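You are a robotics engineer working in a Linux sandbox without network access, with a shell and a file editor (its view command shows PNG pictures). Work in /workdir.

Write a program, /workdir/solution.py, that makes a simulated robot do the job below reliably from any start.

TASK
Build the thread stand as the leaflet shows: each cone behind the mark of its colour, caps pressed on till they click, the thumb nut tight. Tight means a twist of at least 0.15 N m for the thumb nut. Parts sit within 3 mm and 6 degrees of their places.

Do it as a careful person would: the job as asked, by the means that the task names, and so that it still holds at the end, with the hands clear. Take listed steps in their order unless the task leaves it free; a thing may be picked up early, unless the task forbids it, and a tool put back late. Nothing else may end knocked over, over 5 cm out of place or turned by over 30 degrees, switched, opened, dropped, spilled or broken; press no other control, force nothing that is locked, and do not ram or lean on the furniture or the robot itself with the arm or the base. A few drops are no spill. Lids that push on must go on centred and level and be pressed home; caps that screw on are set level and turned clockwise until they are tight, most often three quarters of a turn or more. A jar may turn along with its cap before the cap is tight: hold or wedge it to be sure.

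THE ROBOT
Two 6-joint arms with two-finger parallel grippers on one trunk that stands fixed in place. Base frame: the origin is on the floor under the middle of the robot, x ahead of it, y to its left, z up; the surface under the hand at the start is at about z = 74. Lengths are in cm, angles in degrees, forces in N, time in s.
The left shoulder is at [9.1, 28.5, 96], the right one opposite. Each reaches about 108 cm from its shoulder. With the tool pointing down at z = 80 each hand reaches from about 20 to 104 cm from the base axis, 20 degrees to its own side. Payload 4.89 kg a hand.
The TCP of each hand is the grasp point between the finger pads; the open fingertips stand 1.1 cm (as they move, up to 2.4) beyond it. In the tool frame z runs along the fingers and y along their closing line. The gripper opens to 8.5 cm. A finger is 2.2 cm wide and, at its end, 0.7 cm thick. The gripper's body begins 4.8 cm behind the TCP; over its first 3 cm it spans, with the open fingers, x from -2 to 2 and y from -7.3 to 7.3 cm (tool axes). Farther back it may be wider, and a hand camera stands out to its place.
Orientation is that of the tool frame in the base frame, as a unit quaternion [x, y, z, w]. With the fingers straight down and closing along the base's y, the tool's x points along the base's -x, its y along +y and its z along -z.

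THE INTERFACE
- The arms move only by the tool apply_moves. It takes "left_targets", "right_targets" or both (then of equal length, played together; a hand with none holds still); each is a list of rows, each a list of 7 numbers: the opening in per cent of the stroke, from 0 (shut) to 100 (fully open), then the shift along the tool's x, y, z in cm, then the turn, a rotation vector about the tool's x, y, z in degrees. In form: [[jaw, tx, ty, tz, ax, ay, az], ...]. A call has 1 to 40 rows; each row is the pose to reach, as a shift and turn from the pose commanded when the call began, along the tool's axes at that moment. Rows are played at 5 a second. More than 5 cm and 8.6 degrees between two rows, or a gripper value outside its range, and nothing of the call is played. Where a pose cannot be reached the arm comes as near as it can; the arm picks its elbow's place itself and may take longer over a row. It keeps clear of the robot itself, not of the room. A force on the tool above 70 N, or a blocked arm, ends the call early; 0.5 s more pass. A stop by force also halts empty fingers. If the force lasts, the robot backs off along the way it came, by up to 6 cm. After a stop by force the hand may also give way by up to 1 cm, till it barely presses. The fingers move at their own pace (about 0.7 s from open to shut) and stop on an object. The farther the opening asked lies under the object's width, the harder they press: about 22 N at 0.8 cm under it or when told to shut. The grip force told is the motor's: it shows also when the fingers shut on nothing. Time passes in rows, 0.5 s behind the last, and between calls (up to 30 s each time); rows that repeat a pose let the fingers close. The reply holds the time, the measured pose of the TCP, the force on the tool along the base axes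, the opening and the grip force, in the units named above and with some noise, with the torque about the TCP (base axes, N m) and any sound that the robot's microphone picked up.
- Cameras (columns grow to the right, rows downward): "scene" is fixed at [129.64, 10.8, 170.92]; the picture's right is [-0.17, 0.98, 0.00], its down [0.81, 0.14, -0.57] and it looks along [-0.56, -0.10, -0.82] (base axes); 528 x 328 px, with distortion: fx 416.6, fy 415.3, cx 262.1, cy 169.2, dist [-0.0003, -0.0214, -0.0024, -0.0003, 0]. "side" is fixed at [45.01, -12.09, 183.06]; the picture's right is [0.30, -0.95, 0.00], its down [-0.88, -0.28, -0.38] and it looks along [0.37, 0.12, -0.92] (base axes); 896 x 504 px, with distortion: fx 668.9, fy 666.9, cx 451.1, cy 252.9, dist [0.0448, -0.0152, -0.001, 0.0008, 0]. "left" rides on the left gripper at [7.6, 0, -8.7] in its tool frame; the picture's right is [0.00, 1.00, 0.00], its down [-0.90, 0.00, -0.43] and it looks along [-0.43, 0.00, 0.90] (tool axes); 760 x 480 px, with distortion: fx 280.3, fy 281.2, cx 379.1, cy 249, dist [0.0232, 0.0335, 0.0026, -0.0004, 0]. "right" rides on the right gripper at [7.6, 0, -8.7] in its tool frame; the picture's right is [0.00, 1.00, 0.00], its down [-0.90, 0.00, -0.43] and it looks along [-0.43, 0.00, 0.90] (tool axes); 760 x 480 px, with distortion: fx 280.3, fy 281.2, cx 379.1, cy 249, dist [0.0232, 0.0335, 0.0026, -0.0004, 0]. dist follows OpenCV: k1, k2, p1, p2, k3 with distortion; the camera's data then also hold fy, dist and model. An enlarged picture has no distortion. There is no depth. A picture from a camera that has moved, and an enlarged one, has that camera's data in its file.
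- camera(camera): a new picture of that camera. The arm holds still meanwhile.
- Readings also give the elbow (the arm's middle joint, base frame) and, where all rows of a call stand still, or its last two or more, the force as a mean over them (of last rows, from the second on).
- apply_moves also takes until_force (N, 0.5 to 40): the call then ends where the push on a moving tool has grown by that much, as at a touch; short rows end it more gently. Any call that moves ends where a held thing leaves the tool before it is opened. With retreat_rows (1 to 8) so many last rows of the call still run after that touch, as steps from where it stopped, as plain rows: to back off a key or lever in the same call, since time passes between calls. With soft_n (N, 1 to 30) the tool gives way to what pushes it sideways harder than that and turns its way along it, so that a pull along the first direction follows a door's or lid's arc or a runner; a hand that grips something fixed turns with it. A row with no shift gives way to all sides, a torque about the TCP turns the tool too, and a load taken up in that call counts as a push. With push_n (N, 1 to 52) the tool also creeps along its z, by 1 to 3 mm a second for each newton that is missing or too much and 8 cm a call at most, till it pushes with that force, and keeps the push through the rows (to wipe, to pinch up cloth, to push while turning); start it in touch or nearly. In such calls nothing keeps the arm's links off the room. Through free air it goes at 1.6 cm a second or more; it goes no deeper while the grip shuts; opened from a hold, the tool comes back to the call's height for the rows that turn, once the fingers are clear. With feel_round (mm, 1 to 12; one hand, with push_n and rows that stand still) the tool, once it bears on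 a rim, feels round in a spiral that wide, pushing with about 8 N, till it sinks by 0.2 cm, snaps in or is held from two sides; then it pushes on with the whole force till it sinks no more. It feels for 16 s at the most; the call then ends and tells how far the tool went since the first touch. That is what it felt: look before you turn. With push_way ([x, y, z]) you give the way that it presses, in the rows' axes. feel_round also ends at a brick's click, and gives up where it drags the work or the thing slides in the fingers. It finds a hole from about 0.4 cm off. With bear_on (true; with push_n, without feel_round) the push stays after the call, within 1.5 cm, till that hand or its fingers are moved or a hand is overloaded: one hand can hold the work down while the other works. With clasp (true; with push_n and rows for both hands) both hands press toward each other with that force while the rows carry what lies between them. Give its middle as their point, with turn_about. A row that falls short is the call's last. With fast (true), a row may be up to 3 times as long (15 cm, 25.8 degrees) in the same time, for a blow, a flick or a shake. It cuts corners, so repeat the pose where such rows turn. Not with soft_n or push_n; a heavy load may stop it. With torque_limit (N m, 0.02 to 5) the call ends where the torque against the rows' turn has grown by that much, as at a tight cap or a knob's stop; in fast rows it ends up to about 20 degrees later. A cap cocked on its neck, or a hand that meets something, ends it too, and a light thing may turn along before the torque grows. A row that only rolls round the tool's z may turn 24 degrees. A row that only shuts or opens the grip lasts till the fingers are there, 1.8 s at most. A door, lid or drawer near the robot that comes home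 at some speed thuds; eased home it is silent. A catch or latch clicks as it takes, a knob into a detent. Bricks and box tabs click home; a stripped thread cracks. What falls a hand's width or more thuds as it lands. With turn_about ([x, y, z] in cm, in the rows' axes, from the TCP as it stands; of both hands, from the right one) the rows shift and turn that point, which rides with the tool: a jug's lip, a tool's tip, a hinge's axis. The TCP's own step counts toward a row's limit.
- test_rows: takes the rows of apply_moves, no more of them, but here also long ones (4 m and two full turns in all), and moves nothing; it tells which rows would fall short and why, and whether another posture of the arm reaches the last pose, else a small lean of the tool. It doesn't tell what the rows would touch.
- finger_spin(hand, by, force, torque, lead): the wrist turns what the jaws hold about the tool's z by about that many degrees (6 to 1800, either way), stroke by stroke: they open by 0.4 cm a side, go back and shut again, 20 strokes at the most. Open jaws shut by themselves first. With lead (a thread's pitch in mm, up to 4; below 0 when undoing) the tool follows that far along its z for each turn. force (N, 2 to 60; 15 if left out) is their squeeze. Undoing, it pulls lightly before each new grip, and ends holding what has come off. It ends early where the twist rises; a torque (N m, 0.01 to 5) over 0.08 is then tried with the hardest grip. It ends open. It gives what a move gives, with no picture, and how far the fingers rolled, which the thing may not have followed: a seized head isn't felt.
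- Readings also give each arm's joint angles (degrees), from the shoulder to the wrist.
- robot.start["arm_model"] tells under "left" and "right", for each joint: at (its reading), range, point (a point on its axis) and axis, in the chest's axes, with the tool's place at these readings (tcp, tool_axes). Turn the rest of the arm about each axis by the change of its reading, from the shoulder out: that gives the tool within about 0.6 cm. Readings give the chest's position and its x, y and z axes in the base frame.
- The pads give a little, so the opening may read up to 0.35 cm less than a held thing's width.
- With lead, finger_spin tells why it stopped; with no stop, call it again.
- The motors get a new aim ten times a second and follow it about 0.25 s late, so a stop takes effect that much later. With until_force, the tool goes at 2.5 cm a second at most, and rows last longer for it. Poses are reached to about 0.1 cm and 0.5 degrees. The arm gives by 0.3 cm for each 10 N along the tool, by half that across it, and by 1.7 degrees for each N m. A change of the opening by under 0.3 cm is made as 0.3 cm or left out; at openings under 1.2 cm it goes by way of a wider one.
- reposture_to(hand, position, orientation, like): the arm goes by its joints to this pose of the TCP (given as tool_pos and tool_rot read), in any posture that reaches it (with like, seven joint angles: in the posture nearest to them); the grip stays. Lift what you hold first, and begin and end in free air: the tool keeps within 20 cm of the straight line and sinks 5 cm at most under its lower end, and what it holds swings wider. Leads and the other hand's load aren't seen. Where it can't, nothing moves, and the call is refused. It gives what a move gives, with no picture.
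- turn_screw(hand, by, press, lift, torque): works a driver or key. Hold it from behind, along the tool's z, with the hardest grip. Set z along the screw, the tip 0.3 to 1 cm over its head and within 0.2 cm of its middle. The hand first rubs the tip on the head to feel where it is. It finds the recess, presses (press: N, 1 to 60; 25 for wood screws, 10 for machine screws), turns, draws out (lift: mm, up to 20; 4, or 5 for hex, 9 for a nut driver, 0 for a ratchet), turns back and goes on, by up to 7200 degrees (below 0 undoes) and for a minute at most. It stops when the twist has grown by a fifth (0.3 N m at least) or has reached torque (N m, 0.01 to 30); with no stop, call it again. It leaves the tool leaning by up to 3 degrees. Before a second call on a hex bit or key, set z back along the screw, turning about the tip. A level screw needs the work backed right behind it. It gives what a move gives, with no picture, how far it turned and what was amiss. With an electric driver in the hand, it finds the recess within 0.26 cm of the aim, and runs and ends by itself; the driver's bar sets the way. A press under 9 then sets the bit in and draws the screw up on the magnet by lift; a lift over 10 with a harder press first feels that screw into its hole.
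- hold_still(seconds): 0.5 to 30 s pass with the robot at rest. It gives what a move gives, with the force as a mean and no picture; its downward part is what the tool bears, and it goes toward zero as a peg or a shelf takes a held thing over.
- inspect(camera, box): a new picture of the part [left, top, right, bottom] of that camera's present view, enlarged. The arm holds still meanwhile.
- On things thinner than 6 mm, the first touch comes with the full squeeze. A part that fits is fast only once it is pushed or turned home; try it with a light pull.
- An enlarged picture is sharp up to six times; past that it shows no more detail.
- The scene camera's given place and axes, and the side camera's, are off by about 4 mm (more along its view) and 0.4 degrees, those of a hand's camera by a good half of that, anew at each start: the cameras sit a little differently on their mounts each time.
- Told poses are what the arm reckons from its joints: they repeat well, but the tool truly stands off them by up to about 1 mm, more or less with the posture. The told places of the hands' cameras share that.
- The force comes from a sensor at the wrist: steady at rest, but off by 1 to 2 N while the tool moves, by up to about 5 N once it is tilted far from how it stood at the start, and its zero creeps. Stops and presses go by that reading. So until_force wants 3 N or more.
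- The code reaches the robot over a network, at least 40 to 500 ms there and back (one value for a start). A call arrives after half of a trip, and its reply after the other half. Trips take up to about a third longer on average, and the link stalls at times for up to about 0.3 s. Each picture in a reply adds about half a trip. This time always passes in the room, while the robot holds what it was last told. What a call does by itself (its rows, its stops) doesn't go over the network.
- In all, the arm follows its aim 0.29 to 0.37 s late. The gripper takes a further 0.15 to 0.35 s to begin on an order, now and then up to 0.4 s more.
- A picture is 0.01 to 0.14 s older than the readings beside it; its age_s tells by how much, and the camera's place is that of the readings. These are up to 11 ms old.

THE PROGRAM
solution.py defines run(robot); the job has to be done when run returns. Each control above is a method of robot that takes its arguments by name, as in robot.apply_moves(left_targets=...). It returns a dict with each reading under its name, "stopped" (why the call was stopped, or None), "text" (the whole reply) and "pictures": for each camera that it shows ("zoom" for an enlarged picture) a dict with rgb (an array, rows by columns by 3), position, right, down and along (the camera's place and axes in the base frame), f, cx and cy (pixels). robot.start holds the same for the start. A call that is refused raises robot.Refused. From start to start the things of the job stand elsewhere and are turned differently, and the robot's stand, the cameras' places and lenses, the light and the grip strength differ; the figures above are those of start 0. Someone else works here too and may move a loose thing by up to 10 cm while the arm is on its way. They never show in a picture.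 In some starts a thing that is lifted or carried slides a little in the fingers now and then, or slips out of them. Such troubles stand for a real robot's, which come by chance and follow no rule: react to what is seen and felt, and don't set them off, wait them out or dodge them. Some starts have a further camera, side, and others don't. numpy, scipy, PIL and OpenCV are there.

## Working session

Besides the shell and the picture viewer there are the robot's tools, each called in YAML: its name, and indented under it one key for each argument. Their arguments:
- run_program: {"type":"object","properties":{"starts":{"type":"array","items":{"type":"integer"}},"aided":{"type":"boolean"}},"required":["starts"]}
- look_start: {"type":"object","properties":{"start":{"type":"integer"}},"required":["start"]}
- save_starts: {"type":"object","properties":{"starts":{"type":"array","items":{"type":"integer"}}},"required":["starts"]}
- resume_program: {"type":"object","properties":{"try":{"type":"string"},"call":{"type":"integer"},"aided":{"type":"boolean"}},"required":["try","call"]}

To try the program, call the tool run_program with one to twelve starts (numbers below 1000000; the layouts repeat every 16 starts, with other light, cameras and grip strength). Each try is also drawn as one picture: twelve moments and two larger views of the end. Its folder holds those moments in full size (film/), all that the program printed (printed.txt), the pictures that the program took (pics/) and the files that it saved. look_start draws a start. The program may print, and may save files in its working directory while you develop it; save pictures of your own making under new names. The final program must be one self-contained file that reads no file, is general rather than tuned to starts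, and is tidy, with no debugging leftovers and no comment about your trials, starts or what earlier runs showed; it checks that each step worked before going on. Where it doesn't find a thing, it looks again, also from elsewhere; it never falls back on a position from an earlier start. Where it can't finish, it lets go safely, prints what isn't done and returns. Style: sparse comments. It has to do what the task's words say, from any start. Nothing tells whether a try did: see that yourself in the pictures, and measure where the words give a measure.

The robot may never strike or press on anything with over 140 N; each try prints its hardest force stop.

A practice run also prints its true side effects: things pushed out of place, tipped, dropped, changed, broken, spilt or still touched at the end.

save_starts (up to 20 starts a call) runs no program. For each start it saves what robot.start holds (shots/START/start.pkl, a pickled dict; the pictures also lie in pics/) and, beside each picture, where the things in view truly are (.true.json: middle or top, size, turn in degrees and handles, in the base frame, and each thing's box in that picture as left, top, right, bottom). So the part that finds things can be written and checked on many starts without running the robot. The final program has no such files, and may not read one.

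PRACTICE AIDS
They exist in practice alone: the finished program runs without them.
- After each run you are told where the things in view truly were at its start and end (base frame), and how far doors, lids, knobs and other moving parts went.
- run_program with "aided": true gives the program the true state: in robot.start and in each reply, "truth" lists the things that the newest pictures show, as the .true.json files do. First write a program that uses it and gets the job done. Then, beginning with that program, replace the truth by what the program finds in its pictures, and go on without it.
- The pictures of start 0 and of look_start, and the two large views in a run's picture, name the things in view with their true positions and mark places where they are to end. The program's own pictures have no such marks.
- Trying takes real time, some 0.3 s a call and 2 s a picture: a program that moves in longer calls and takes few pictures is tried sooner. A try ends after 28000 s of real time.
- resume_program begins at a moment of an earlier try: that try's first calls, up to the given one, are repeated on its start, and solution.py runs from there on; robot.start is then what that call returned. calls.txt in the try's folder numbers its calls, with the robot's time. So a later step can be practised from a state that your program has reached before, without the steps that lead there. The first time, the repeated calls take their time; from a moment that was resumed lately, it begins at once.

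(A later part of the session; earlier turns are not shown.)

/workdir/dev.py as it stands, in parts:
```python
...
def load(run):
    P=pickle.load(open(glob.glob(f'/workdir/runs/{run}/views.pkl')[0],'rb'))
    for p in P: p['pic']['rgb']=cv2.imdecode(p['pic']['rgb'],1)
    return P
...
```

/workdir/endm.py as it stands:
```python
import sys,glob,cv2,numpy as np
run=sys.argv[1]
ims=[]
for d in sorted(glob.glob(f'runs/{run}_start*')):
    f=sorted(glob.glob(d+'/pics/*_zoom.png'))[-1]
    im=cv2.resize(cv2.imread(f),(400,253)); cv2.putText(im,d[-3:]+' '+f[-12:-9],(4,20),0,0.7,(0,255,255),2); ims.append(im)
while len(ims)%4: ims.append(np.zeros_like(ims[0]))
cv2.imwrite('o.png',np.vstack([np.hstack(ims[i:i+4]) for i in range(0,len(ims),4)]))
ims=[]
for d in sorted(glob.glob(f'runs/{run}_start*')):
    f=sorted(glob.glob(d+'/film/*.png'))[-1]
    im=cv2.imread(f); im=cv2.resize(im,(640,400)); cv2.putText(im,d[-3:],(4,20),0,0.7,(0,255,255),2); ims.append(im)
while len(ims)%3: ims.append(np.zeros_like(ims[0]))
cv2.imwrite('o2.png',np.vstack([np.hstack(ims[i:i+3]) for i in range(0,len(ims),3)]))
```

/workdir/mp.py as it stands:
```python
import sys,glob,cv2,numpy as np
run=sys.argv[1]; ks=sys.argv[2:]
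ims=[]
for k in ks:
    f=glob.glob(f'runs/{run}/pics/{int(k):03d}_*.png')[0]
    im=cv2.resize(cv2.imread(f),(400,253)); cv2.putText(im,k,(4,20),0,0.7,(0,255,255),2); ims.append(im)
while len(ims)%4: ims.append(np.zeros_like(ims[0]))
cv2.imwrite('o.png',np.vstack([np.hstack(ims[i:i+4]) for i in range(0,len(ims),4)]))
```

run_program:
  starts: [336,337,338,339,340,341,342,343,344,345,346,347]

```text
start 336: the program ran to its end; ended at 1392 s after 616 calls; force stops 0; side effects: none; picture: runs/035_start336/film.png
truly, at the start (base frame, cm): thread stand base middle [90.4, -6.1, 79.1], turned -91.0 degrees; cone cup middle [71.2, 19.0, 75.1], turned -82.0 degrees; cone holder middle [70.2, 26.8, 75.9], turned -82.0 degrees; yellow overlocker cone middle [89.3, -32.5, 77.9], turned -93.0 degrees; cone cup middle [79.7, 28.0, 75.1], turned -82.0 degrees; cone holder middle [80.7, 20.2, 75.9], turned -82.0 degrees; red overlocker cone middle [90.2, 21.5, 77.9], turned -82.0 degrees; cone cup middle [70.1, -31.4, 75.1], turned -93.0 degrees; cone holder middle [79.7, -32.0, 75.9], turned -93.0 degrees; green overlocker cone middle [88.3, -48.3, 77.9], turned -93.0 degrees; cone cup middle [79.2, -39.8, 75.1], turned -93.0 degrees; cone holder middle [69.6, -39.3, 75.9], turned -93.0 degrees; blue overlocker cone middle [88.2, 37.1, 77.9], turned -82.0 degrees; square mast middle [66.0, -7.1, 75.0], turned 44.0 degrees; thread guide middle [71.7, -6.8, 75.1], turned 95.0 degrees; cone cap middle [78.6, 35.9, 75.4], turned -82.0 degrees
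truly, at the end (base frame, cm): thread stand base middle [90.4, -6.1, 79.1], turned -91.0 degrees; cone cup middle [88.8, -2.2, 76.2], turned -78.0 degrees; cone holder middle [88.9, 5.6, 77.4], turned -98.0 degrees; yellow overlocker cone middle [88.9, 5.7, 79.4], turned -69.0 degrees; cone cup middle [88.9, 5.6, 76.2], turned -98.0 degrees; cone holder middle [88.8, -2.2, 77.4], turned -95.0 degrees; red overlocker cone middle [88.8, -2.2, 79.4], turned -94.0 degrees; cone cup middle [88.7, -10.0, 76.2], turned -76.0 degrees; cone holder middle [88.7, -10.0, 77.4], turned -80.0 degrees; green overlocker cone middle [88.7, -9.9, 79.4], turned -65.0 degrees; cone cup middle [88.5, -17.8, 76.2], turned -79.0 degrees; blue overlocker cone middle [88.6, -17.8, 79.4], turned -118.0 degrees; square mast middle [94.5, -6.2, 85.3], turned 0.0 degrees; thread guide middle [91.2, -6.1, 93.1], turned -91.0 degrees; cone cap middle [88.8, 5.6, 83.9], turned -104.0 degrees; cone cap middle [88.7, -2.2, 83.9], turned -104.0 degrees
The thread stand is built.

start 337: the program ran to its end; ended at 1170 s after 551 calls; force stops 0; side effects: none; picture: runs/035_start337/film.png
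truly, at the start (base frame, cm): thread stand base middle [87.8, -5.4, 79.1], turned -91.0 degrees; cone cup middle [71.4, 16.6, 75.1], turned -90.0 degrees; cone holder middle [71.4, 24.5, 75.9], turned -90.0 degrees; yellow overlocker cone middle [88.9, -29.2, 77.9], turned -92.0 degrees; cone cup middle [81.0, 24.5, 75.1], turned -90.0 degrees; cone holder middle [81.0, 16.6, 75.9], turned -90.0 degrees; red overlocker cone middle [90.6, 16.6, 77.9], turned -90.0 degrees; cone cup middle [69.7, -28.6, 75.1], turned -92.0 degrees; cone holder middle [79.3, -28.9, 75.9], turned -92.0 degrees; green overlocker cone middle [88.4, -45.0, 77.9], turned -92.0 degrees; cone cup middle [79.1, -36.8, 75.1], turned -92.0 degrees; cone holder middle [69.5, -36.5, 75.9], turned -92.0 degrees; blue overlocker cone middle [90.6, 32.4, 77.9], turned -90.0 degrees; square mast middle [67.9, -5.9, 75.0], turned 38.0 degrees; thread guide middle [73.5, -6.0, 75.1], turned 90.0 degrees; cone cap middle [81.0, 32.4, 75.4], turned -90.0 degrees
truly, at the end (base frame, cm): thread stand base middle [87.9, -5.4, 79.1], turned -91.0 degrees; cone cup middle [86.2, -1.6, 76.2], turned -90.0 degrees; cone holder middle [86.3, 6.3, 77.4], turned -102.0 degrees; yellow overlocker cone middle [86.3, 6.4, 79.4], turned -68.0 degrees; cone cup middle [86.3, 6.3, 76.2], turned -102.0 degrees; cone holder middle [86.2, -1.5, 77.4], turned -98.0 degrees; red overlocker cone middle [86.1, -1.5, 79.4], turned -102.0 degrees; cone cup middle [86.1, -9.3, 76.2], turned -79.0 degrees; cone holder middle [86.1, -9.3, 77.4], turned -76.0 degrees; green overlocker cone middle [86.0, -9.4, 79.4], turned -68.0 degrees; cone cup middle [86.1, -17.2, 76.2], turned -79.0 degrees; cone holder middle [86.0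, -17.2, 77.4], turned -80.0 degrees; blue overlocker cone middle [86.0, -17.2, 79.4], turned -118.0 degrees; square mast middle [92.0, -5.5, 85.3], turned -1.0 degrees; thread guide middle [88.6, -5.5, 93.1], turned -92.0 degrees; cone cap middle [86.3, 6.3, 83.9], turned -106.0 degrees
The thread stand is built.

start 338: the program ran to its end; ended at 1605 s after 691 calls; force stops 0; side effects: none; picture: runs/035_start338/film.png
truly, at the start (base frame, cm): thread stand base middle [87.8, -16.2, 79.1], turned -89.0 degrees; cone cup middle [70.0, 7.9, 75.1], turned -87.0 degrees; cone holder middle [69.6, 15.8, 75.9], turned -87.0 degrees; yellow overlocker cone middle [89.8, -42.3, 77.9], turned -99.0 degrees; cone cup middle [79.2, 16.3, 75.1], turned -87.0 degrees; cone holder middle [79.6, 8.4, 75.9], turned -87.0 degrees; red overlocker cone middle [89.2, 8.9, 77.9], turned -87.0 degrees; cone cup middle [70.8, -39.3, 75.1], turned -99.0 degrees; cone holder middle [80.3, -40.8, 75.9], turned -99.0 degrees; green overlocker cone middle [87.3, -57.9, 77.9], turned -99.0 degrees; cone cup middle [79.1, -48.6, 75.1], turned -99.0 degrees; cone holder middle [69.6, -47.1, 75.9], turned -99.0 degrees; blue overlocker cone middle [88.4, 24.6, 77.9], turned -87.0 degrees; square mast middle [66.8, -15.5, 75.0], turned 41.0 degrees; thread guide middle [72.5, -15.5, 75.1], turned 92.0 degrees; cone cap middle [78.8, 24.2, 75.4], turned -87.0 degrees
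truly, at the end (base frame, cm): thread stand base middle [87.9, -16.2, 79.1], turned -89.0 degrees; cone cup middle [86.0, -4.6, 76.2], turned -91.0 degrees; cone holder middle [86.0, -4.6, 77.4], turned -99.0 degrees; yellow overlocker cone middle [85.9, -4.6, 79.4], turned -75.0 degrees; cone cup middle [86.1, -12.4, 76.2], turned -7.0 degrees; cone holder middle [86.2, -12.4, 77.4], turned -92.0 degrees; red overlocker cone middle [86.2, -12.4, 79.4], turned -85.0 degrees; cone cup middle [86.3, -20.2, 76.2], turned -83.0 degrees; cone holder middle [86.3, -20.1, 77.4], turned -81.0 degrees; green overlocker cone middle [86.3, -20.1, 79.4], turned -75.0 degrees; cone cup middle [86.5, -28.0, 76.2], turned -83.0 degrees; cone holder middle [86.5, -28.0, 77.4], turned -84.0 degrees; blue overlocker cone middle [86.5, -28.0, 79.4], turned -108.0 degrees; square mast middle [92.1, -16.2, 85.3], turned -178.0 degrees; thread guide middle [88.8, -16.2, 93.2], turned -89.0 degrees; cone cap middle [86.0, -4.6, 83.9], turned -109.0 degrees
Trying again: the left arm was stopped: stopped in row 4 (left hand): the held thing left the tool; the commanded pose is now the measured one.
Trying again: the left arm was stopped: stopped in row 7 (left hand): the held thing left the tool; the commanded pose is now the measured one.
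Trying again: the right arm was stopped: stopped in row 6 (right hand): the held thing left the tool; the commanded pose is now the measured one.
The thread stand is built.

start 339: the program ran to its end; ended at 1182 s after 588 calls; force stops 0; side effects: none; picture: runs/035_start339/film.png
truly, at the start (base frame, cm): thread stand base middle [92.8, -11.7, 79.1], turned -93.0 degrees; cone cup middle [74.5, 15.5, 75.1], turned -92.0 degrees; cone holder middle [74.8, 23.4, 75.9], turned -92.0 degrees; yellow overlocker cone middle [95.5, -36.9, 77.9], turned -88.0 degrees; cone cup middle [84.4, 23.1, 75.1], turned -92.0 degrees; cone holder middle [84.1, 15.2, 75.9], turned -92.0 degrees; red overlocker cone middle [93.7, 15.0, 77.9], turned -92.0 degrees; cone cup middle [76.3, -37.5, 75.1], turned -88.0 degrees; cone holder middle [85.9, -37.2, 75.9], turned -88.0 degrees; green overlocker cone middle [95.9, -52.7, 77.9], turned -88.0 degrees; cone cup middle [86.1, -45.1, 75.1], turned -88.0 degrees; cone holder middle [76.5, -45.4, 75.9], turned -88.0 degrees; blue overlocker cone middle [94.2, 30.8, 77.9], turned -92.0 degrees; square mast middle [71.1, -13.4, 75.0], turned 37.0 degrees; thread guide middle [76.7, -13.7, 75.1], turned 89.0 degrees; cone cap middle [84.6, 31.0, 75.4], turned -92.0 degrees
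truly, at the end (base frame, cm): thread stand base middle [92.8, -11.7, 79.1], turned -93.0 degrees; cone cup middle [91.3, -7.8, 76.2], turned -96.0 degrees; cone holder middle [91.7, 0.1, 77.4], turned -108.0 degrees; yellow overlocker cone middle [91.6, 0.1, 79.4], turned -65.0 degrees; cone cup middle [91.6, 0.1, 76.2], turned -107.0 degrees; cone holder middle [91.3, -7.7, 77.4], turned -104.0 degrees; red overlocker cone middle [91.3, -7.7, 79.4], turned -103.0 degrees; cone cup middle [91.0, -15.5, 76.2], turned -73.0 degrees; cone holder middle [91.0, -15.5, 77.4], turned -80.0 degrees; green overlocker cone middle [91.0, -15.5, 79.4], turned -60.0 degrees; cone cup middle [90.6, -23.3, 76.2], turned -45.0 degrees; cone holder middle [90.6, -23.3, 77.4], turned -61.0 degrees; blue overlocker cone middle [90.5, -23.3, 79.4], turned -132.0 degrees; square mast middle [96.9, -11.9, 85.3], turned -3.0 degrees; thread guide middle [93.6, -11.7, 93.1], turned -94.0 degrees; cone cap middle [91.7, 0.1, 83.9], turned -112.0 degrees
Trying again: the right arm was stopped: stopped in row 5 (right hand): the held thing left the tool; the commanded pose is now the measured one.
The thread stand is built.

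start 340: the program ran to its end; ended at 1221 s after 594 calls; force stops 0; side effects: none; picture: runs/035_start340/film.png
truly, at the start (base frame, cm): thread stand base middle [89.1, -0.7, 79.1], turned -94.0 degrees; cone cup middle [69.9, 26.7, 75.1], turned -97.0 degrees; cone holder middle [70.8, 34.6, 75.9], turned -97.0 degrees; yellow overlocker cone middle [88.4, -27.5, 77.9], turned -94.0 degrees; cone cup middle [80.3, 33.5, 75.1], turned -97.0 degrees; cone holder middle [79.4, 25.6, 75.9], turned -97.0 degrees; red overlocker cone middle [89.0, 24.5, 77.9], turned -97.0 degrees; cone cup middle [69.3, -26.1, 75.1], turned -94.0 degrees; cone holder middle [78.9, -26.8, 75.9], turned -94.0 degrees; green overlocker cone middle [87.3, -43.3, 77.9], turned -94.0 degrees; cone cup middle [78.3, -34.7, 75.1], turned -94.0 degrees; cone holder middle [68.7, -34.0, 75.9], turned -94.0 degrees; blue overlocker cone middle [90.8, 40.2, 77.9], turned -97.0 degrees; square mast middle [67.0, -0.7, 75.0], turned 42.0 degrees; thread guide middle [72.7, -0.5, 75.1], turned 94.0 degrees; cone cap middle [81.2, 41.3, 75.4], turned -97.0 degrees
truly, at the end (base frame, cm): thread stand base middle [89.1, -0.7, 79.1], turned -95.0 degrees; cone cup middle [88.3, 11.2, 76.2], turned -108.0 degrees; cone holder middle [88.3, 11.2, 77.4], turned -112.0 degrees; yellow overlocker cone middle [88.3, 11.2, 79.4], turned -74.0 degrees; cone cup middle [87.7, 3.3, 76.2], turned -141.0 degrees; cone holder middle [87.7, 3.4, 77.4], turned -109.0 degrees; red overlocker cone middle [87.7, 3.4, 79.4], turned -106.0 degrees; cone cup middle [87.1, -4.4, 76.2], turned -82.0 degrees; cone holder middle [87.0, -4.4, 77.4], turned -82.0 degrees; green overlocker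 cone middle [87.0, -4.4, 79.4], turned -74.0 degrees; cone cup middle [86.5, -12.2, 76.2], turned -82.0 degrees; cone holder middle [86.5, -12.2, 77.4], turned -78.0 degrees; blue overlocker cone middle [86.5, -12.3, 79.4], turned -133.0 degrees; square mast middle [93.2, -1.0, 85.3], turned -5.0 degrees; thread guide middle [89.8, -0.7, 93.1], turned -96.0 degrees; cone cap middle [88.3, 11.1, 83.9], turned -112.0 degrees
The thread stand is built.

start 341: the program ran to its end; ended at 1135 s after 573 calls; force stops 0; side effects: none; picture: runs/035_start341/film.png
truly, at the start (base frame, cm): thread stand base middle [89.3, -1.4, 79.1], turned -85.0 degrees; cone cup middle [68.8, 26.3, 75.1], turned -98.0 degrees; cone holder middle [69.9, 34.1, 75.9], turned -98.0 degrees; yellow overlocker cone middle [89.1, -25.6, 77.9], turned -92.0 degrees; cone cup middle [79.4, 32.7, 75.1], turned -98.0 degrees; cone holder middle [78.3, 24.9, 75.9], turned -98.0 degrees; red overlocker cone middle [87.8, 23.5, 77.9], turned -98.0 degrees; cone cup middle [69.9, -24.8, 75.1], turned -92.0 degrees; cone holder middle [79.5, -25.2, 75.9], turned -92.0 degrees; green overlocker cone middle [88.5, -41.3, 77.9], turned -92.0 degrees; cone cup middle [79.2, -33.1, 75.1], turned -92.0 degrees; cone holder middle [69.6, -32.7, 75.9], turned -92.0 degrees; blue overlocker cone middle [90.1, 39.1, 77.9], turned -98.0 degrees; square mast middle [67.6, 0.4, 75.0], turned 38.0 degrees; thread guide middle [73.3, 0.1, 75.1], turned 89.0 degrees; cone cap middle [80.6, 40.5, 75.4], turned -98.0 degrees
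truly, at the end (base frame, cm): thread stand base middle [89.3, -1.4, 79.1], turned -85.0 degrees; cone cup middle [86.5, 10.1, 76.2], turned -110.0 degrees; cone holder middle [86.6, 10.1, 77.4], turned -117.0 degrees; yellow overlocker cone middle [86.6, 10.0, 79.4], turned -72.0 degrees; cone cup middle [87.3, 2.3, 76.2], turned -134.0 degrees; cone holder middle [87.2, 2.3, 77.4], turned -115.0 degrees; red overlocker cone middle [87.2, 2.3, 79.4], turned -107.0 degrees; cone cup middle [87.9, -5.4, 76.2], turned -72.0 degrees; cone holder middle [87.9, -5.4, 77.4], turned -78.0 degrees; green overlocker cone middle [87.9, -5.5, 79.4], turned -64.0 degrees; cone cup middle [88.6, -13.2, 76.2], turned -80.0 degrees; cone holder middle [88.6, -13.2, 77.4], turned -80.0 degrees; blue overlocker cone middle [88.7, -13.2, 79.4], turned -122.0 degrees; square mast middle [93.4, -1.0, 85.3], turned 6.0 degrees; thread guide middle [90.1, -1.3, 93.2], turned -85.0 degrees; cone cap middle [86.6, 10.1, 83.9], turned -122.0 degrees
The thread stand is built.

start 342: the program ran to its end; ended at 1084 s after 547 calls; force stops 0; side effects: none; picture: runs/035_start342/film.png
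truly, at the start (base frame, cm): thread stand base middle [87.6, -6.4, 79.1], turned -91.0 degrees; cone cup middle [69.2, 20.6, 75.1], turned -94.0 degrees; cone holder middle [69.8, 28.5, 75.9], turned -94.0 degrees; yellow overlocker cone middle [88.9, -29.7, 77.9], turned -94.0 degrees; cone cup middle [79.4, 27.8, 75.1], turned -94.0 degrees; cone holder middle [78.8, 19.9, 75.9], turned -94.0 degrees; red overlocker cone middle [88.4, 19.1, 77.9], turned -94.0 degrees; cone cup middle [69.8, -28.5, 75.1], turned -94.0 degrees; cone holder middle [79.3, -29.1, 75.9], turned -94.0 degrees; green overlocker cone middle [87.9, -45.5, 77.9], turned -94.0 degrees; cone cup middle [78.8, -37.0, 75.1], turned -94.0 degrees; cone holder middle [69.3, -36.4, 75.9], turned -94.0 degrees; blue overlocker cone middle [89.6, 34.9, 77.9], turned -94.0 degrees; square mast middle [65.9, -4.3, 75.0], turned 34.0 degrees; thread guide middle [71.5, -5.0, 75.1], turned 85.0 degrees; cone cap middle [80.0, 35.6, 75.4], turned -94.0 degrees
truly, at the end (base frame, cm): thread stand base middle [87.6, -6.4, 79.1], turned -91.0 degrees; cone cup middle [85.9, -2.5, 76.2], turned -95.0 degrees; cone holder middle [86.0, 5.3, 77.4], turned -107.0 degrees; yellow overlocker cone middle [86.0, 5.2, 79.4], turned -69.0 degrees; cone cup middle [86.0, 5.3, 76.2], turned -103.0 degrees; cone holder middle [85.9, -2.5, 77.4], turned -109.0 degrees; red overlocker cone middle [85.9, -2.5, 79.4], turned -107.0 degrees; cone cup middle [85.8, -10.3, 76.2], turned -80.0 degrees; cone holder middle [85.8, -10.3, 77.4], turned -81.0 degrees; green overlocker cone middle [85.8, -10.4, 79.4], turned -65.0 degrees; cone cup middle [85.7, -18.1, 76.2], turned -81.0 degrees; cone holder middle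 [85.7, -18.1, 77.4], turned -81.0 degrees; blue overlocker cone middle [85.7, -18.1, 79.4], turned -130.0 degrees; square mast middle [91.7, -6.5, 85.3], turned -1.0 degrees; thread guide middle [88.3, -6.4, 93.1], turned -92.0 degrees; cone cap middle [86.0, 5.3, 83.9], turned -112.0 degrees
The thread stand is built.

start 343: the program ran to its end; ended at 1240 s after 578 calls; force stops 0; side effects: none; picture: runs/035_start343/film.png
truly, at the start (base frame, cm): thread stand base middle [90.0, -11.5, 79.1], turned -90.0 degrees; cone cup middle [68.5, 13.2, 75.1], turned -87.0 degrees; cone holder middle [68.1, 21.1, 75.9], turned -87.0 degrees; yellow overlocker cone middle [87.6, -35.2, 77.9], turned -87.0 degrees; cone cup middle [77.7, 21.6, 75.1], turned -87.0 degrees; cone holder middle [78.1, 13.7, 75.9], turned -87.0 degrees; red overlocker cone middle [87.7, 14.2, 77.9], turned -87.0 degrees; cone cup middle [68.5, -36.2, 75.1], turned -87.0 degrees; cone holder middle [78.0, -35.7, 75.9], turned -87.0 degrees; green overlocker cone middle [88.5, -51.0, 77.9], turned -87.0 degrees; cone cup middle [78.5, -43.6, 75.1], turned -87.0 degrees; cone holder middle [68.9, -44.1, 75.9], turned -87.0 degrees; blue overlocker cone middle [86.9, 29.9, 77.9], turned -87.0 degrees; square mast middle [65.9, -11.8, 75.0], turned 44.0 degrees; thread guide middle [71.5, -11.4, 75.1], turned 95.0 degrees; cone cap middle [77.3, 29.5, 75.4], turned -87.0 degrees
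truly, at the end (base frame, cm): thread stand base middle [90.0, -11.5, 79.1], turned -90.0 degrees; cone cup middle [88.3, -7.6, 76.2], turned -79.0 degrees; cone holder middle [88.2, 0.2, 77.4], turned -100.0 degrees; yellow overlocker cone middle [88.2, 0.1, 79.4], turned -59.0 degrees; cone cup middle [88.3, 0.2, 76.2], turned -99.0 degrees; cone holder middle [88.3, -7.6, 77.4], turned -99.0 degrees; red overlocker cone middle [88.3, -7.6, 79.4], turned -91.0 degrees; cone cup middle [88.4, -15.3, 76.2], turned -71.0 degrees; cone holder middle [88.3, -15.4, 77.4], turned -72.0 degrees; green overlocker cone middle [88.4, -15.4, 79.4], turned -55.0 degrees; cone cup middle [88.5, -23.2, 76.2], turned -43.0 degrees; cone holder middle [88.4, -23.2, 77.4], turned -71.0 degrees; blue overlocker cone middle [88.4, -23.2, 79.4], turned -128.0 degrees; square mast middle [94.1, -11.4, 85.3], turned 0.0 degrees; thread guide middle [90.8, -11.4, 93.1], turned -91.0 degrees; cone cap middle [88.2, 0.2, 83.9], turned -109.0 degrees
Trying again: the guide is no longer in its place.
The thread stand is built.

start 344: the program ran to its end; ended at 1220 s after 544 calls; force stops 0; side effects: none; picture: runs/035_start344/film.png
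truly, at the start (base frame, cm): thread stand base middle [89.0, -6.0, 79.1], turned -90.0 degrees; cone cup middle [70.4, 18.3, 75.1], turned -82.0 degrees; cone holder middle [69.2, 26.1, 75.9], turned -82.0 degrees; yellow overlocker cone middle [90.6, -28.6, 77.9], turned -90.0 degrees; cone cup middle [78.7, 27.5, 75.1], turned -82.0 degrees; cone holder middle [79.9, 19.7, 75.9], turned -82.0 degrees; red overlocker cone middle [89.4, 21.1, 77.9], turned -82.0 degrees; cone cup middle [71.4, -28.6, 75.1], turned -90.0 degrees; cone holder middle [81.0, -28.6, 75.9], turned -90.0 degrees; green overlocker cone middle [90.6, -44.4, 77.9], turned -90.0 degrees; cone cup middle [81.0, -36.5, 75.1], turned -90.0 degrees; cone holder middle [71.4, -36.5, 75.9], turned -90.0 degrees; blue overlocker cone middle [87.1, 36.7, 77.9], turned -82.0 degrees; square mast middle [66.2, -4.9, 75.0], turned 39.0 degrees; thread guide middle [71.8, -5.1, 75.1], turned 90.0 degrees; cone cap middle [77.6, 35.3, 75.4], turned -82.0 degrees
truly, at the end (base frame, cm): thread stand base middle [89.0, -6.0, 79.1], turned -90.0 degrees; cone cup middle [87.3, -2.2, 76.2], turned -77.0 degrees; yellow overlocker cone middle [87.3, 5.6, 79.4], turned -66.0 degrees; cone cup middle [87.3, 5.6, 76.2], turned -94.0 degrees; cone holder middle [87.3, -2.2, 77.4], turned -93.0 degrees; red overlocker cone middle [87.3, -2.2, 79.4], turned -89.0 degrees; cone cup middle [87.3, -10.0, 76.2], turned -78.0 degrees; cone holder middle [87.3, -10.0, 77.4], turned -78.0 degrees; green overlocker cone middle [87.3, -9.9, 79.4], turned -66.0 degrees; cone cup middle [87.3, -17.8, 76.2], turned -78.0 degrees; cone holder middle [87.3, -17.7, 77.4], turned -78.0 degrees; blue overlocker cone middle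 [87.3, -17.8, 79.4], turned -118.0 degrees; square mast middle [93.1, -6.1, 85.3], turned 0.0 degrees; thread guide middle [89.8, -6.0, 93.1], turned -91.0 degrees; cone cap middle [87.3, 5.7, 83.9], turned -103.0 degrees; cone cap middle [87.3, -2.1, 83.9], turned -102.0 degrees
The thread stand is built.

start 345: the program ran to its end; ended at 1149 s after 555 calls; force stops 0; side effects: none; picture: runs/035_start345/film.png
truly, at the start (base frame, cm): thread stand base middle [89.0, -6.0, 79.1], turned -90.0 degrees; cone cup middle [68.8, 16.2, 75.1], turned -89.0 degrees; cone holder middle [68.7, 24.1, 75.9], turned -89.0 degrees; yellow overlocker cone middle [88.7, -30.6, 77.9], turned -89.0 degrees; cone cup middle [78.3, 24.2, 75.1], turned -89.0 degrees; cone holder middle [78.4, 16.3, 75.9], turned -89.0 degrees; red overlocker cone middle [88.0, 16.5, 77.9], turned -89.0 degrees; cone cup middle [69.5, -31.0, 75.1], turned -89.0 degrees; cone holder middle [79.1, -30.8, 75.9], turned -89.0 degrees; green overlocker cone middle [89.0, -46.3, 77.9], turned -89.0 degrees; cone cup middle [79.2, -38.7, 75.1], turned -89.0 degrees; cone holder middle [69.6, -38.9, 75.9], turned -89.0 degrees; blue overlocker cone middle [87.8, 32.3, 77.9], turned -89.0 degrees; square mast middle [66.0, -7.9, 75.0], turned 43.0 degrees; thread guide middle [71.7, -7.6, 75.1], turned 95.0 degrees; cone cap middle [78.2, 32.1, 75.4], turned -89.0 degrees
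truly, at the end (base frame, cm): thread stand base middle [89.0, -6.0, 79.1], turned -90.0 degrees; cone cup middle [87.3, -2.1, 76.2], turned -86.0 degrees; cone holder middle [87.3, 5.6, 77.4], turned -98.0 degrees; yellow overlocker cone middle [87.3, 5.7, 79.4], turned -65.0 degrees; cone cup middle [87.4, 5.7, 76.2], turned -102.0 degrees; cone holder middle [87.3, -2.1, 77.4], turned -97.0 degrees; red overlocker cone middle [87.3, -2.1, 79.4], turned -98.0 degrees; cone cup middle [87.3, -9.9, 76.2], turned -73.0 degrees; cone holder middle [87.3, -9.9, 77.4], turned -73.0 degrees; green overlocker cone middle [87.3, -9.9, 79.4], turned -61.0 degrees; cone cup middle [87.3, -17.8, 76.2], turned -77.0 degrees; cone holder middle [87.3, -17.7, 77.4], turned -74.0 degrees; blue overlocker cone middle [87.3, -17.7, 79.4], turned -121.0 degrees; square mast middle [93.1, -6.1, 85.3], turned 0.0 degrees; thread guide middle [89.8, -6.0, 93.1], turned -91.0 degrees; cone cap middle [87.3, 5.7, 83.9], turned -106.0 degrees
The thread stand is built.

start 346: the program ran to its end; ended at 1275 s after 638 calls; force stops 0; side effects: none; picture: runs/035_start346/film.png
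truly, at the start (base frame, cm): thread stand base middle [88.5, -1.4, 79.1], turned -87.0 degrees; cone cup middle [71.6, 22.3, 75.1], turned -84.0 degrees; cone holder middle [70.8, 30.2, 75.9], turned -84.0 degrees; yellow overlocker cone middle [89.2, -28.2, 77.9], turned -90.0 degrees; cone cup middle [80.3, 31.1, 75.1], turned -84.0 degrees; cone holder middle [81.1, 23.3, 75.9], turned -84.0 degrees; red overlocker cone middle [90.7, 24.2, 77.9], turned -84.0 degrees; cone cup middle [70.0, -28.1, 75.1], turned -90.0 degrees; cone holder middle [79.6, -28.1, 75.9], turned -90.0 degrees; green overlocker cone middle [89.1, -44.0, 77.9], turned -90.0 degrees; cone cup middle [79.6, -36.0, 75.1], turned -90.0 degrees; cone holder middle [70.0, -36.0, 75.9], turned -90.0 degrees; blue overlocker cone middle [89.1, 40.0, 77.9], turned -84.0 degrees; square mast middle [66.6, -3.8, 75.0], turned 37.0 degrees; thread guide middle [72.2, -4.1, 75.1], turned 88.0 degrees; cone cap middle [79.5, 39.0, 75.4], turned -84.0 degrees
truly, at the end (base frame, cm): thread stand base middle [88.5, -1.4, 79.1], turned -87.0 degrees; cone cup middle [87.1, -5.3, 76.2], turned -100.0 degrees; cone holder middle [86.3, 10.2, 77.4], turned -93.0 degrees; yellow overlocker cone middle [86.2, 10.2, 79.4], turned -66.0 degrees; cone cup middle [86.3, 10.2, 76.2], turned -98.0 degrees; cone holder middle [86.6, 2.4, 77.4], turned -120.0 degrees; red overlocker cone middle [86.7, 2.5, 79.4], turned -98.0 degrees; cone cup middle [87.5, -13.2, 76.2], turned -54.0 degrees; cone holder middle [87.1, -5.4, 77.4], turned -78.0 degrees; green overlocker cone middle [87.1, -5.3, 79.4], turned -62.0 degrees; cone cup middle [86.7, 2.4, 76.2], turned -92.0 degrees; cone holder middle [87.5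, -13.2, 77.4], turned -75.0 degrees; blue overlocker cone middle [87.5, -13.2, 79.4], turned -120.0 degrees; square mast middle [92.7, -1.2, 85.3], turned 3.0 degrees; thread guide middle [89.3, -1.3, 93.1], turned -88.0 degrees; cone cap middle [86.2, 10.2, 83.9], turned -108.0 degrees
Trying again: there is no way to grip the cup as it lies.
Trying again: there is no way to grip the cup as it lies.
The thread stand is built.

start 347: the program ran to its end; ended at 1101 s after 566 calls; force stops 0; side effects: none; picture: runs/035_start347/film.png
truly, at the start (base frame, cm): thread stand base middle [88.8, -6.6, 79.1], turned -90.0 degrees; cone cup middle [69.2, 19.3, 75.1], turned -89.0 degrees; cone holder middle [69.1, 27.2, 75.9], turned -89.0 degrees; yellow overlocker cone middle [87.4, -31.2, 77.9], turned -83.0 degrees; cone cup middle [78.7, 27.3, 75.1], turned -89.0 degrees; cone holder middle [78.8, 19.4, 75.9], turned -89.0 degrees; red overlocker cone middle [88.4, 19.6, 77.9], turned -89.0 degrees; cone cup middle [68.3, -33.5, 75.1], turned -83.0 degrees; cone holder middle [77.8, -32.3, 75.9], turned -83.0 degrees; green overlocker cone middle [89.2, -46.9, 77.9], turned -83.0 degrees; cone cup middle [78.8, -40.2, 75.1], turned -83.0 degrees; cone holder middle [69.2, -41.3, 75.9], turned -83.0 degrees; blue overlocker cone middle [88.2, 35.4, 77.9], turned -89.0 degrees; square mast middle [66.6, -3.6, 75.0], turned 40.0 degrees; thread guide middle [72.3, -3.6, 75.1], turned 92.0 degrees; cone cap middle [78.6, 35.2, 75.4], turned -89.0 degrees
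truly, at the end (base frame, cm): thread stand base middle [88.8, -6.6, 79.1], turned -90.0 degrees; cone cup middle [87.1, -2.7, 76.2], turned -90.0 degrees; cone holder middle [87.1, 5.2, 77.4], turned -102.0 degrees; yellow overlocker cone middle [87.1, 5.2, 79.4], turned -59.0 degrees; cone cup middle [87.1, 5.1, 76.2], turned -102.0 degrees; cone holder middle [87.1, -2.7, 77.4], turned -103.0 degrees; red overlocker cone middle [87.1, -2.7, 79.4], turned -97.0 degrees; cone cup middle [87.1, -10.5, 76.2], turned -68.0 degrees; cone holder middle [87.1, -10.5, 77.4], turned -72.0 degrees; green overlocker cone middle [87.1, -10.5, 79.4], turned -55.0 degrees; cone cup middle [87.1, -18.3, 76.2], turned -39.0 degrees; cone holder middle [87.0, -18.3, 77.4], turned -69.0 degrees; blue overlocker cone middle [87.1, -18.3, 79.4], turned -125.0 degrees; square mast middle [92.9, -6.6, 85.3], turned 0.0 degrees; thread guide middle [89.5, -6.5, 93.1], turned -92.0 degrees; cone cap middle [87.1, 5.1, 83.9], turned -107.0 degrees
The thread stand is built.
```

```bash
cd /workdir && cat > seatm.py <<'E'
import sys,glob,json,cv2,numpy as np
run=sys.argv[1]
B={336:(90.4,-6.1,-91),337:(87.9,-5.4,-91),338:(87.9,-16.2,-89),339:(92.8,-11.7,-93),340:(89.1,-.7,-94.5),341:(89.3,-1.4,-85),342:(87.6,-6.4,-91),343:(90,-11.5,-90),344:(89,-6,-90),345:(89,-6,-90),346:(88.5,-1.4,-87),347:(88.8,-6.6,-90),348:(92.8,-5.6,-89),349:(87.5,4,-90),350:(89,-6,-90),351:(87.8,-1.1,-91)}
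rows=[]
for d in sorted(glob.glob(f'runs/{run}_start*')):
    s=int(d.split('start')[1]); x,y,t=B[336+s%16]; a=np.radians(t+90); R=np.array([[np.cos(a),-np.sin(a)],[np.sin(a),np.cos(a)]])
    pins=np.array([[x,y]+R@[-1.65,p] for p in (11.7,3.9,-3.9,-11.7)]); ims=[]
    for f in sorted(glob.glob(d+'/pics/*_zoom.png')):
        j=json.load(open(f[:-4]+'.json')); p=np.array(j['position'])
        if np.hypot(*(pins-p[:2]).T).min()<1.3 and p[2]<103:
            im=cv2.resize(cv2.imread(f)[:,140:620],(112,112),interpolation=cv2.INTER_AREA); ims.append(im)
    print(s,len(ims))
    cv2.putText(ims[0],str(s),(2,14),0,0.5,(0,255,255),2)
    rows.append(np.hstack((ims+[ims[0]*0]*20)[:17]))
cv2.imwrite('o3.png',np.vstack(rows))
E
python3 seatm.py 035; python3 endm.py 035
```

```text
336 16
337 16
338 16
339 16
340 16
341 16
342 16
343 16
344 16
345 16
346 16
347 16
```

View /workdir/o3.png

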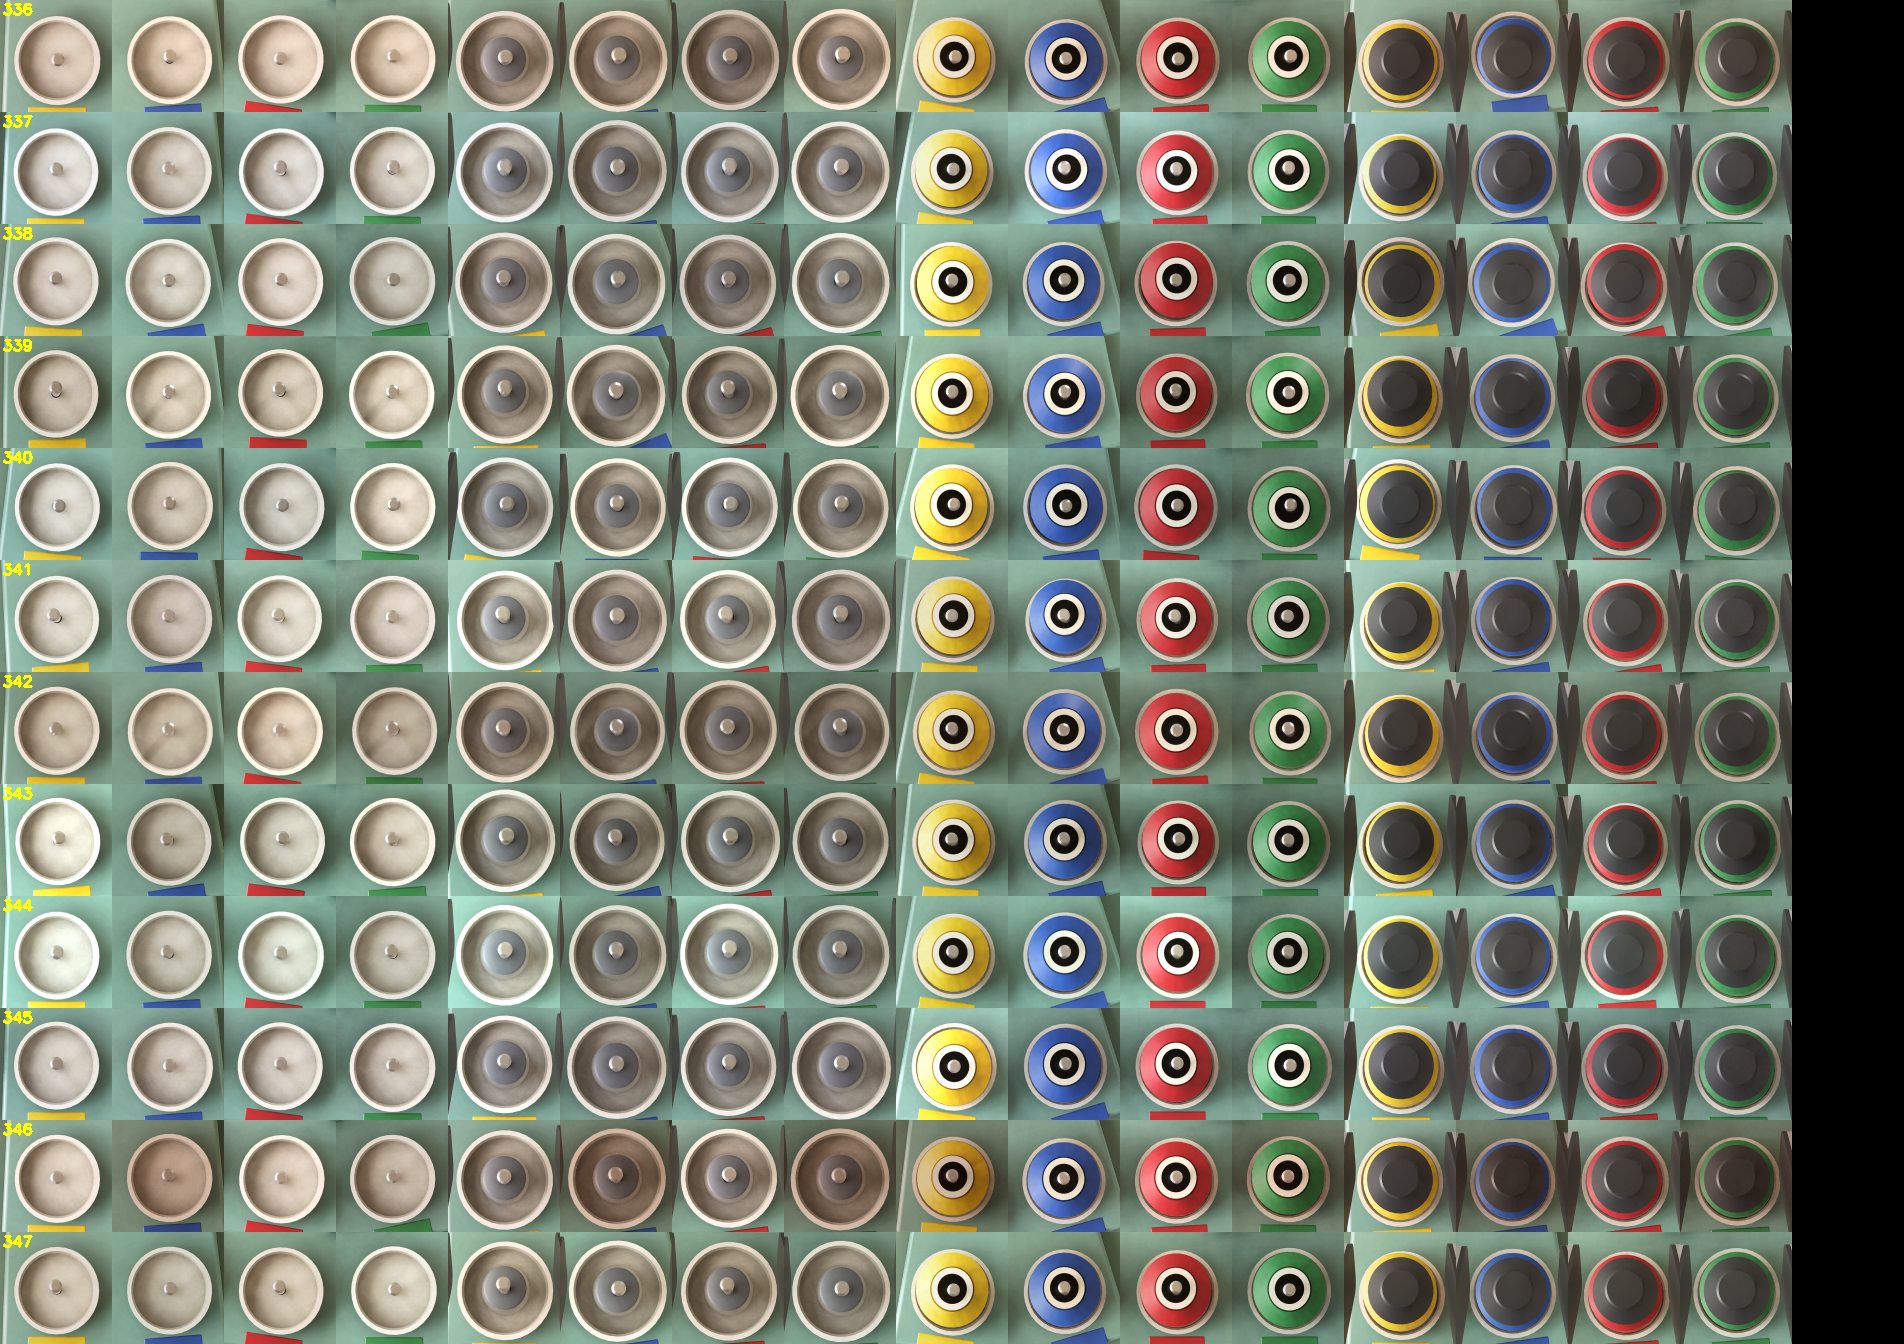

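View /workdir/o.png

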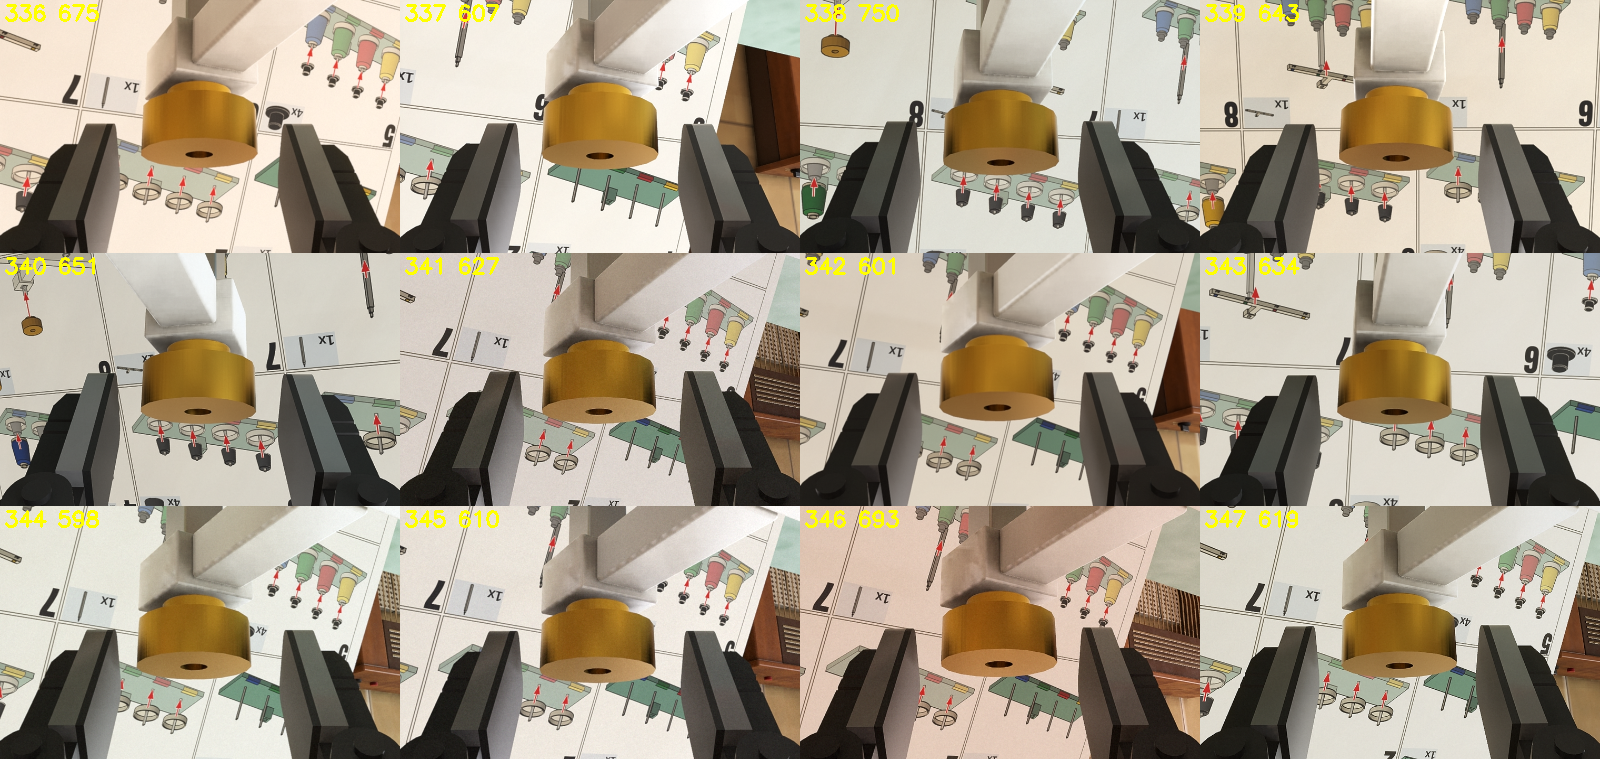

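```bash
cd /workdir && python3 mp.py 035_start346 $(ls runs/035_start346/pics | grep png | sed -n 7,46p | cut -c1-3)
```

```text
(no output)
```

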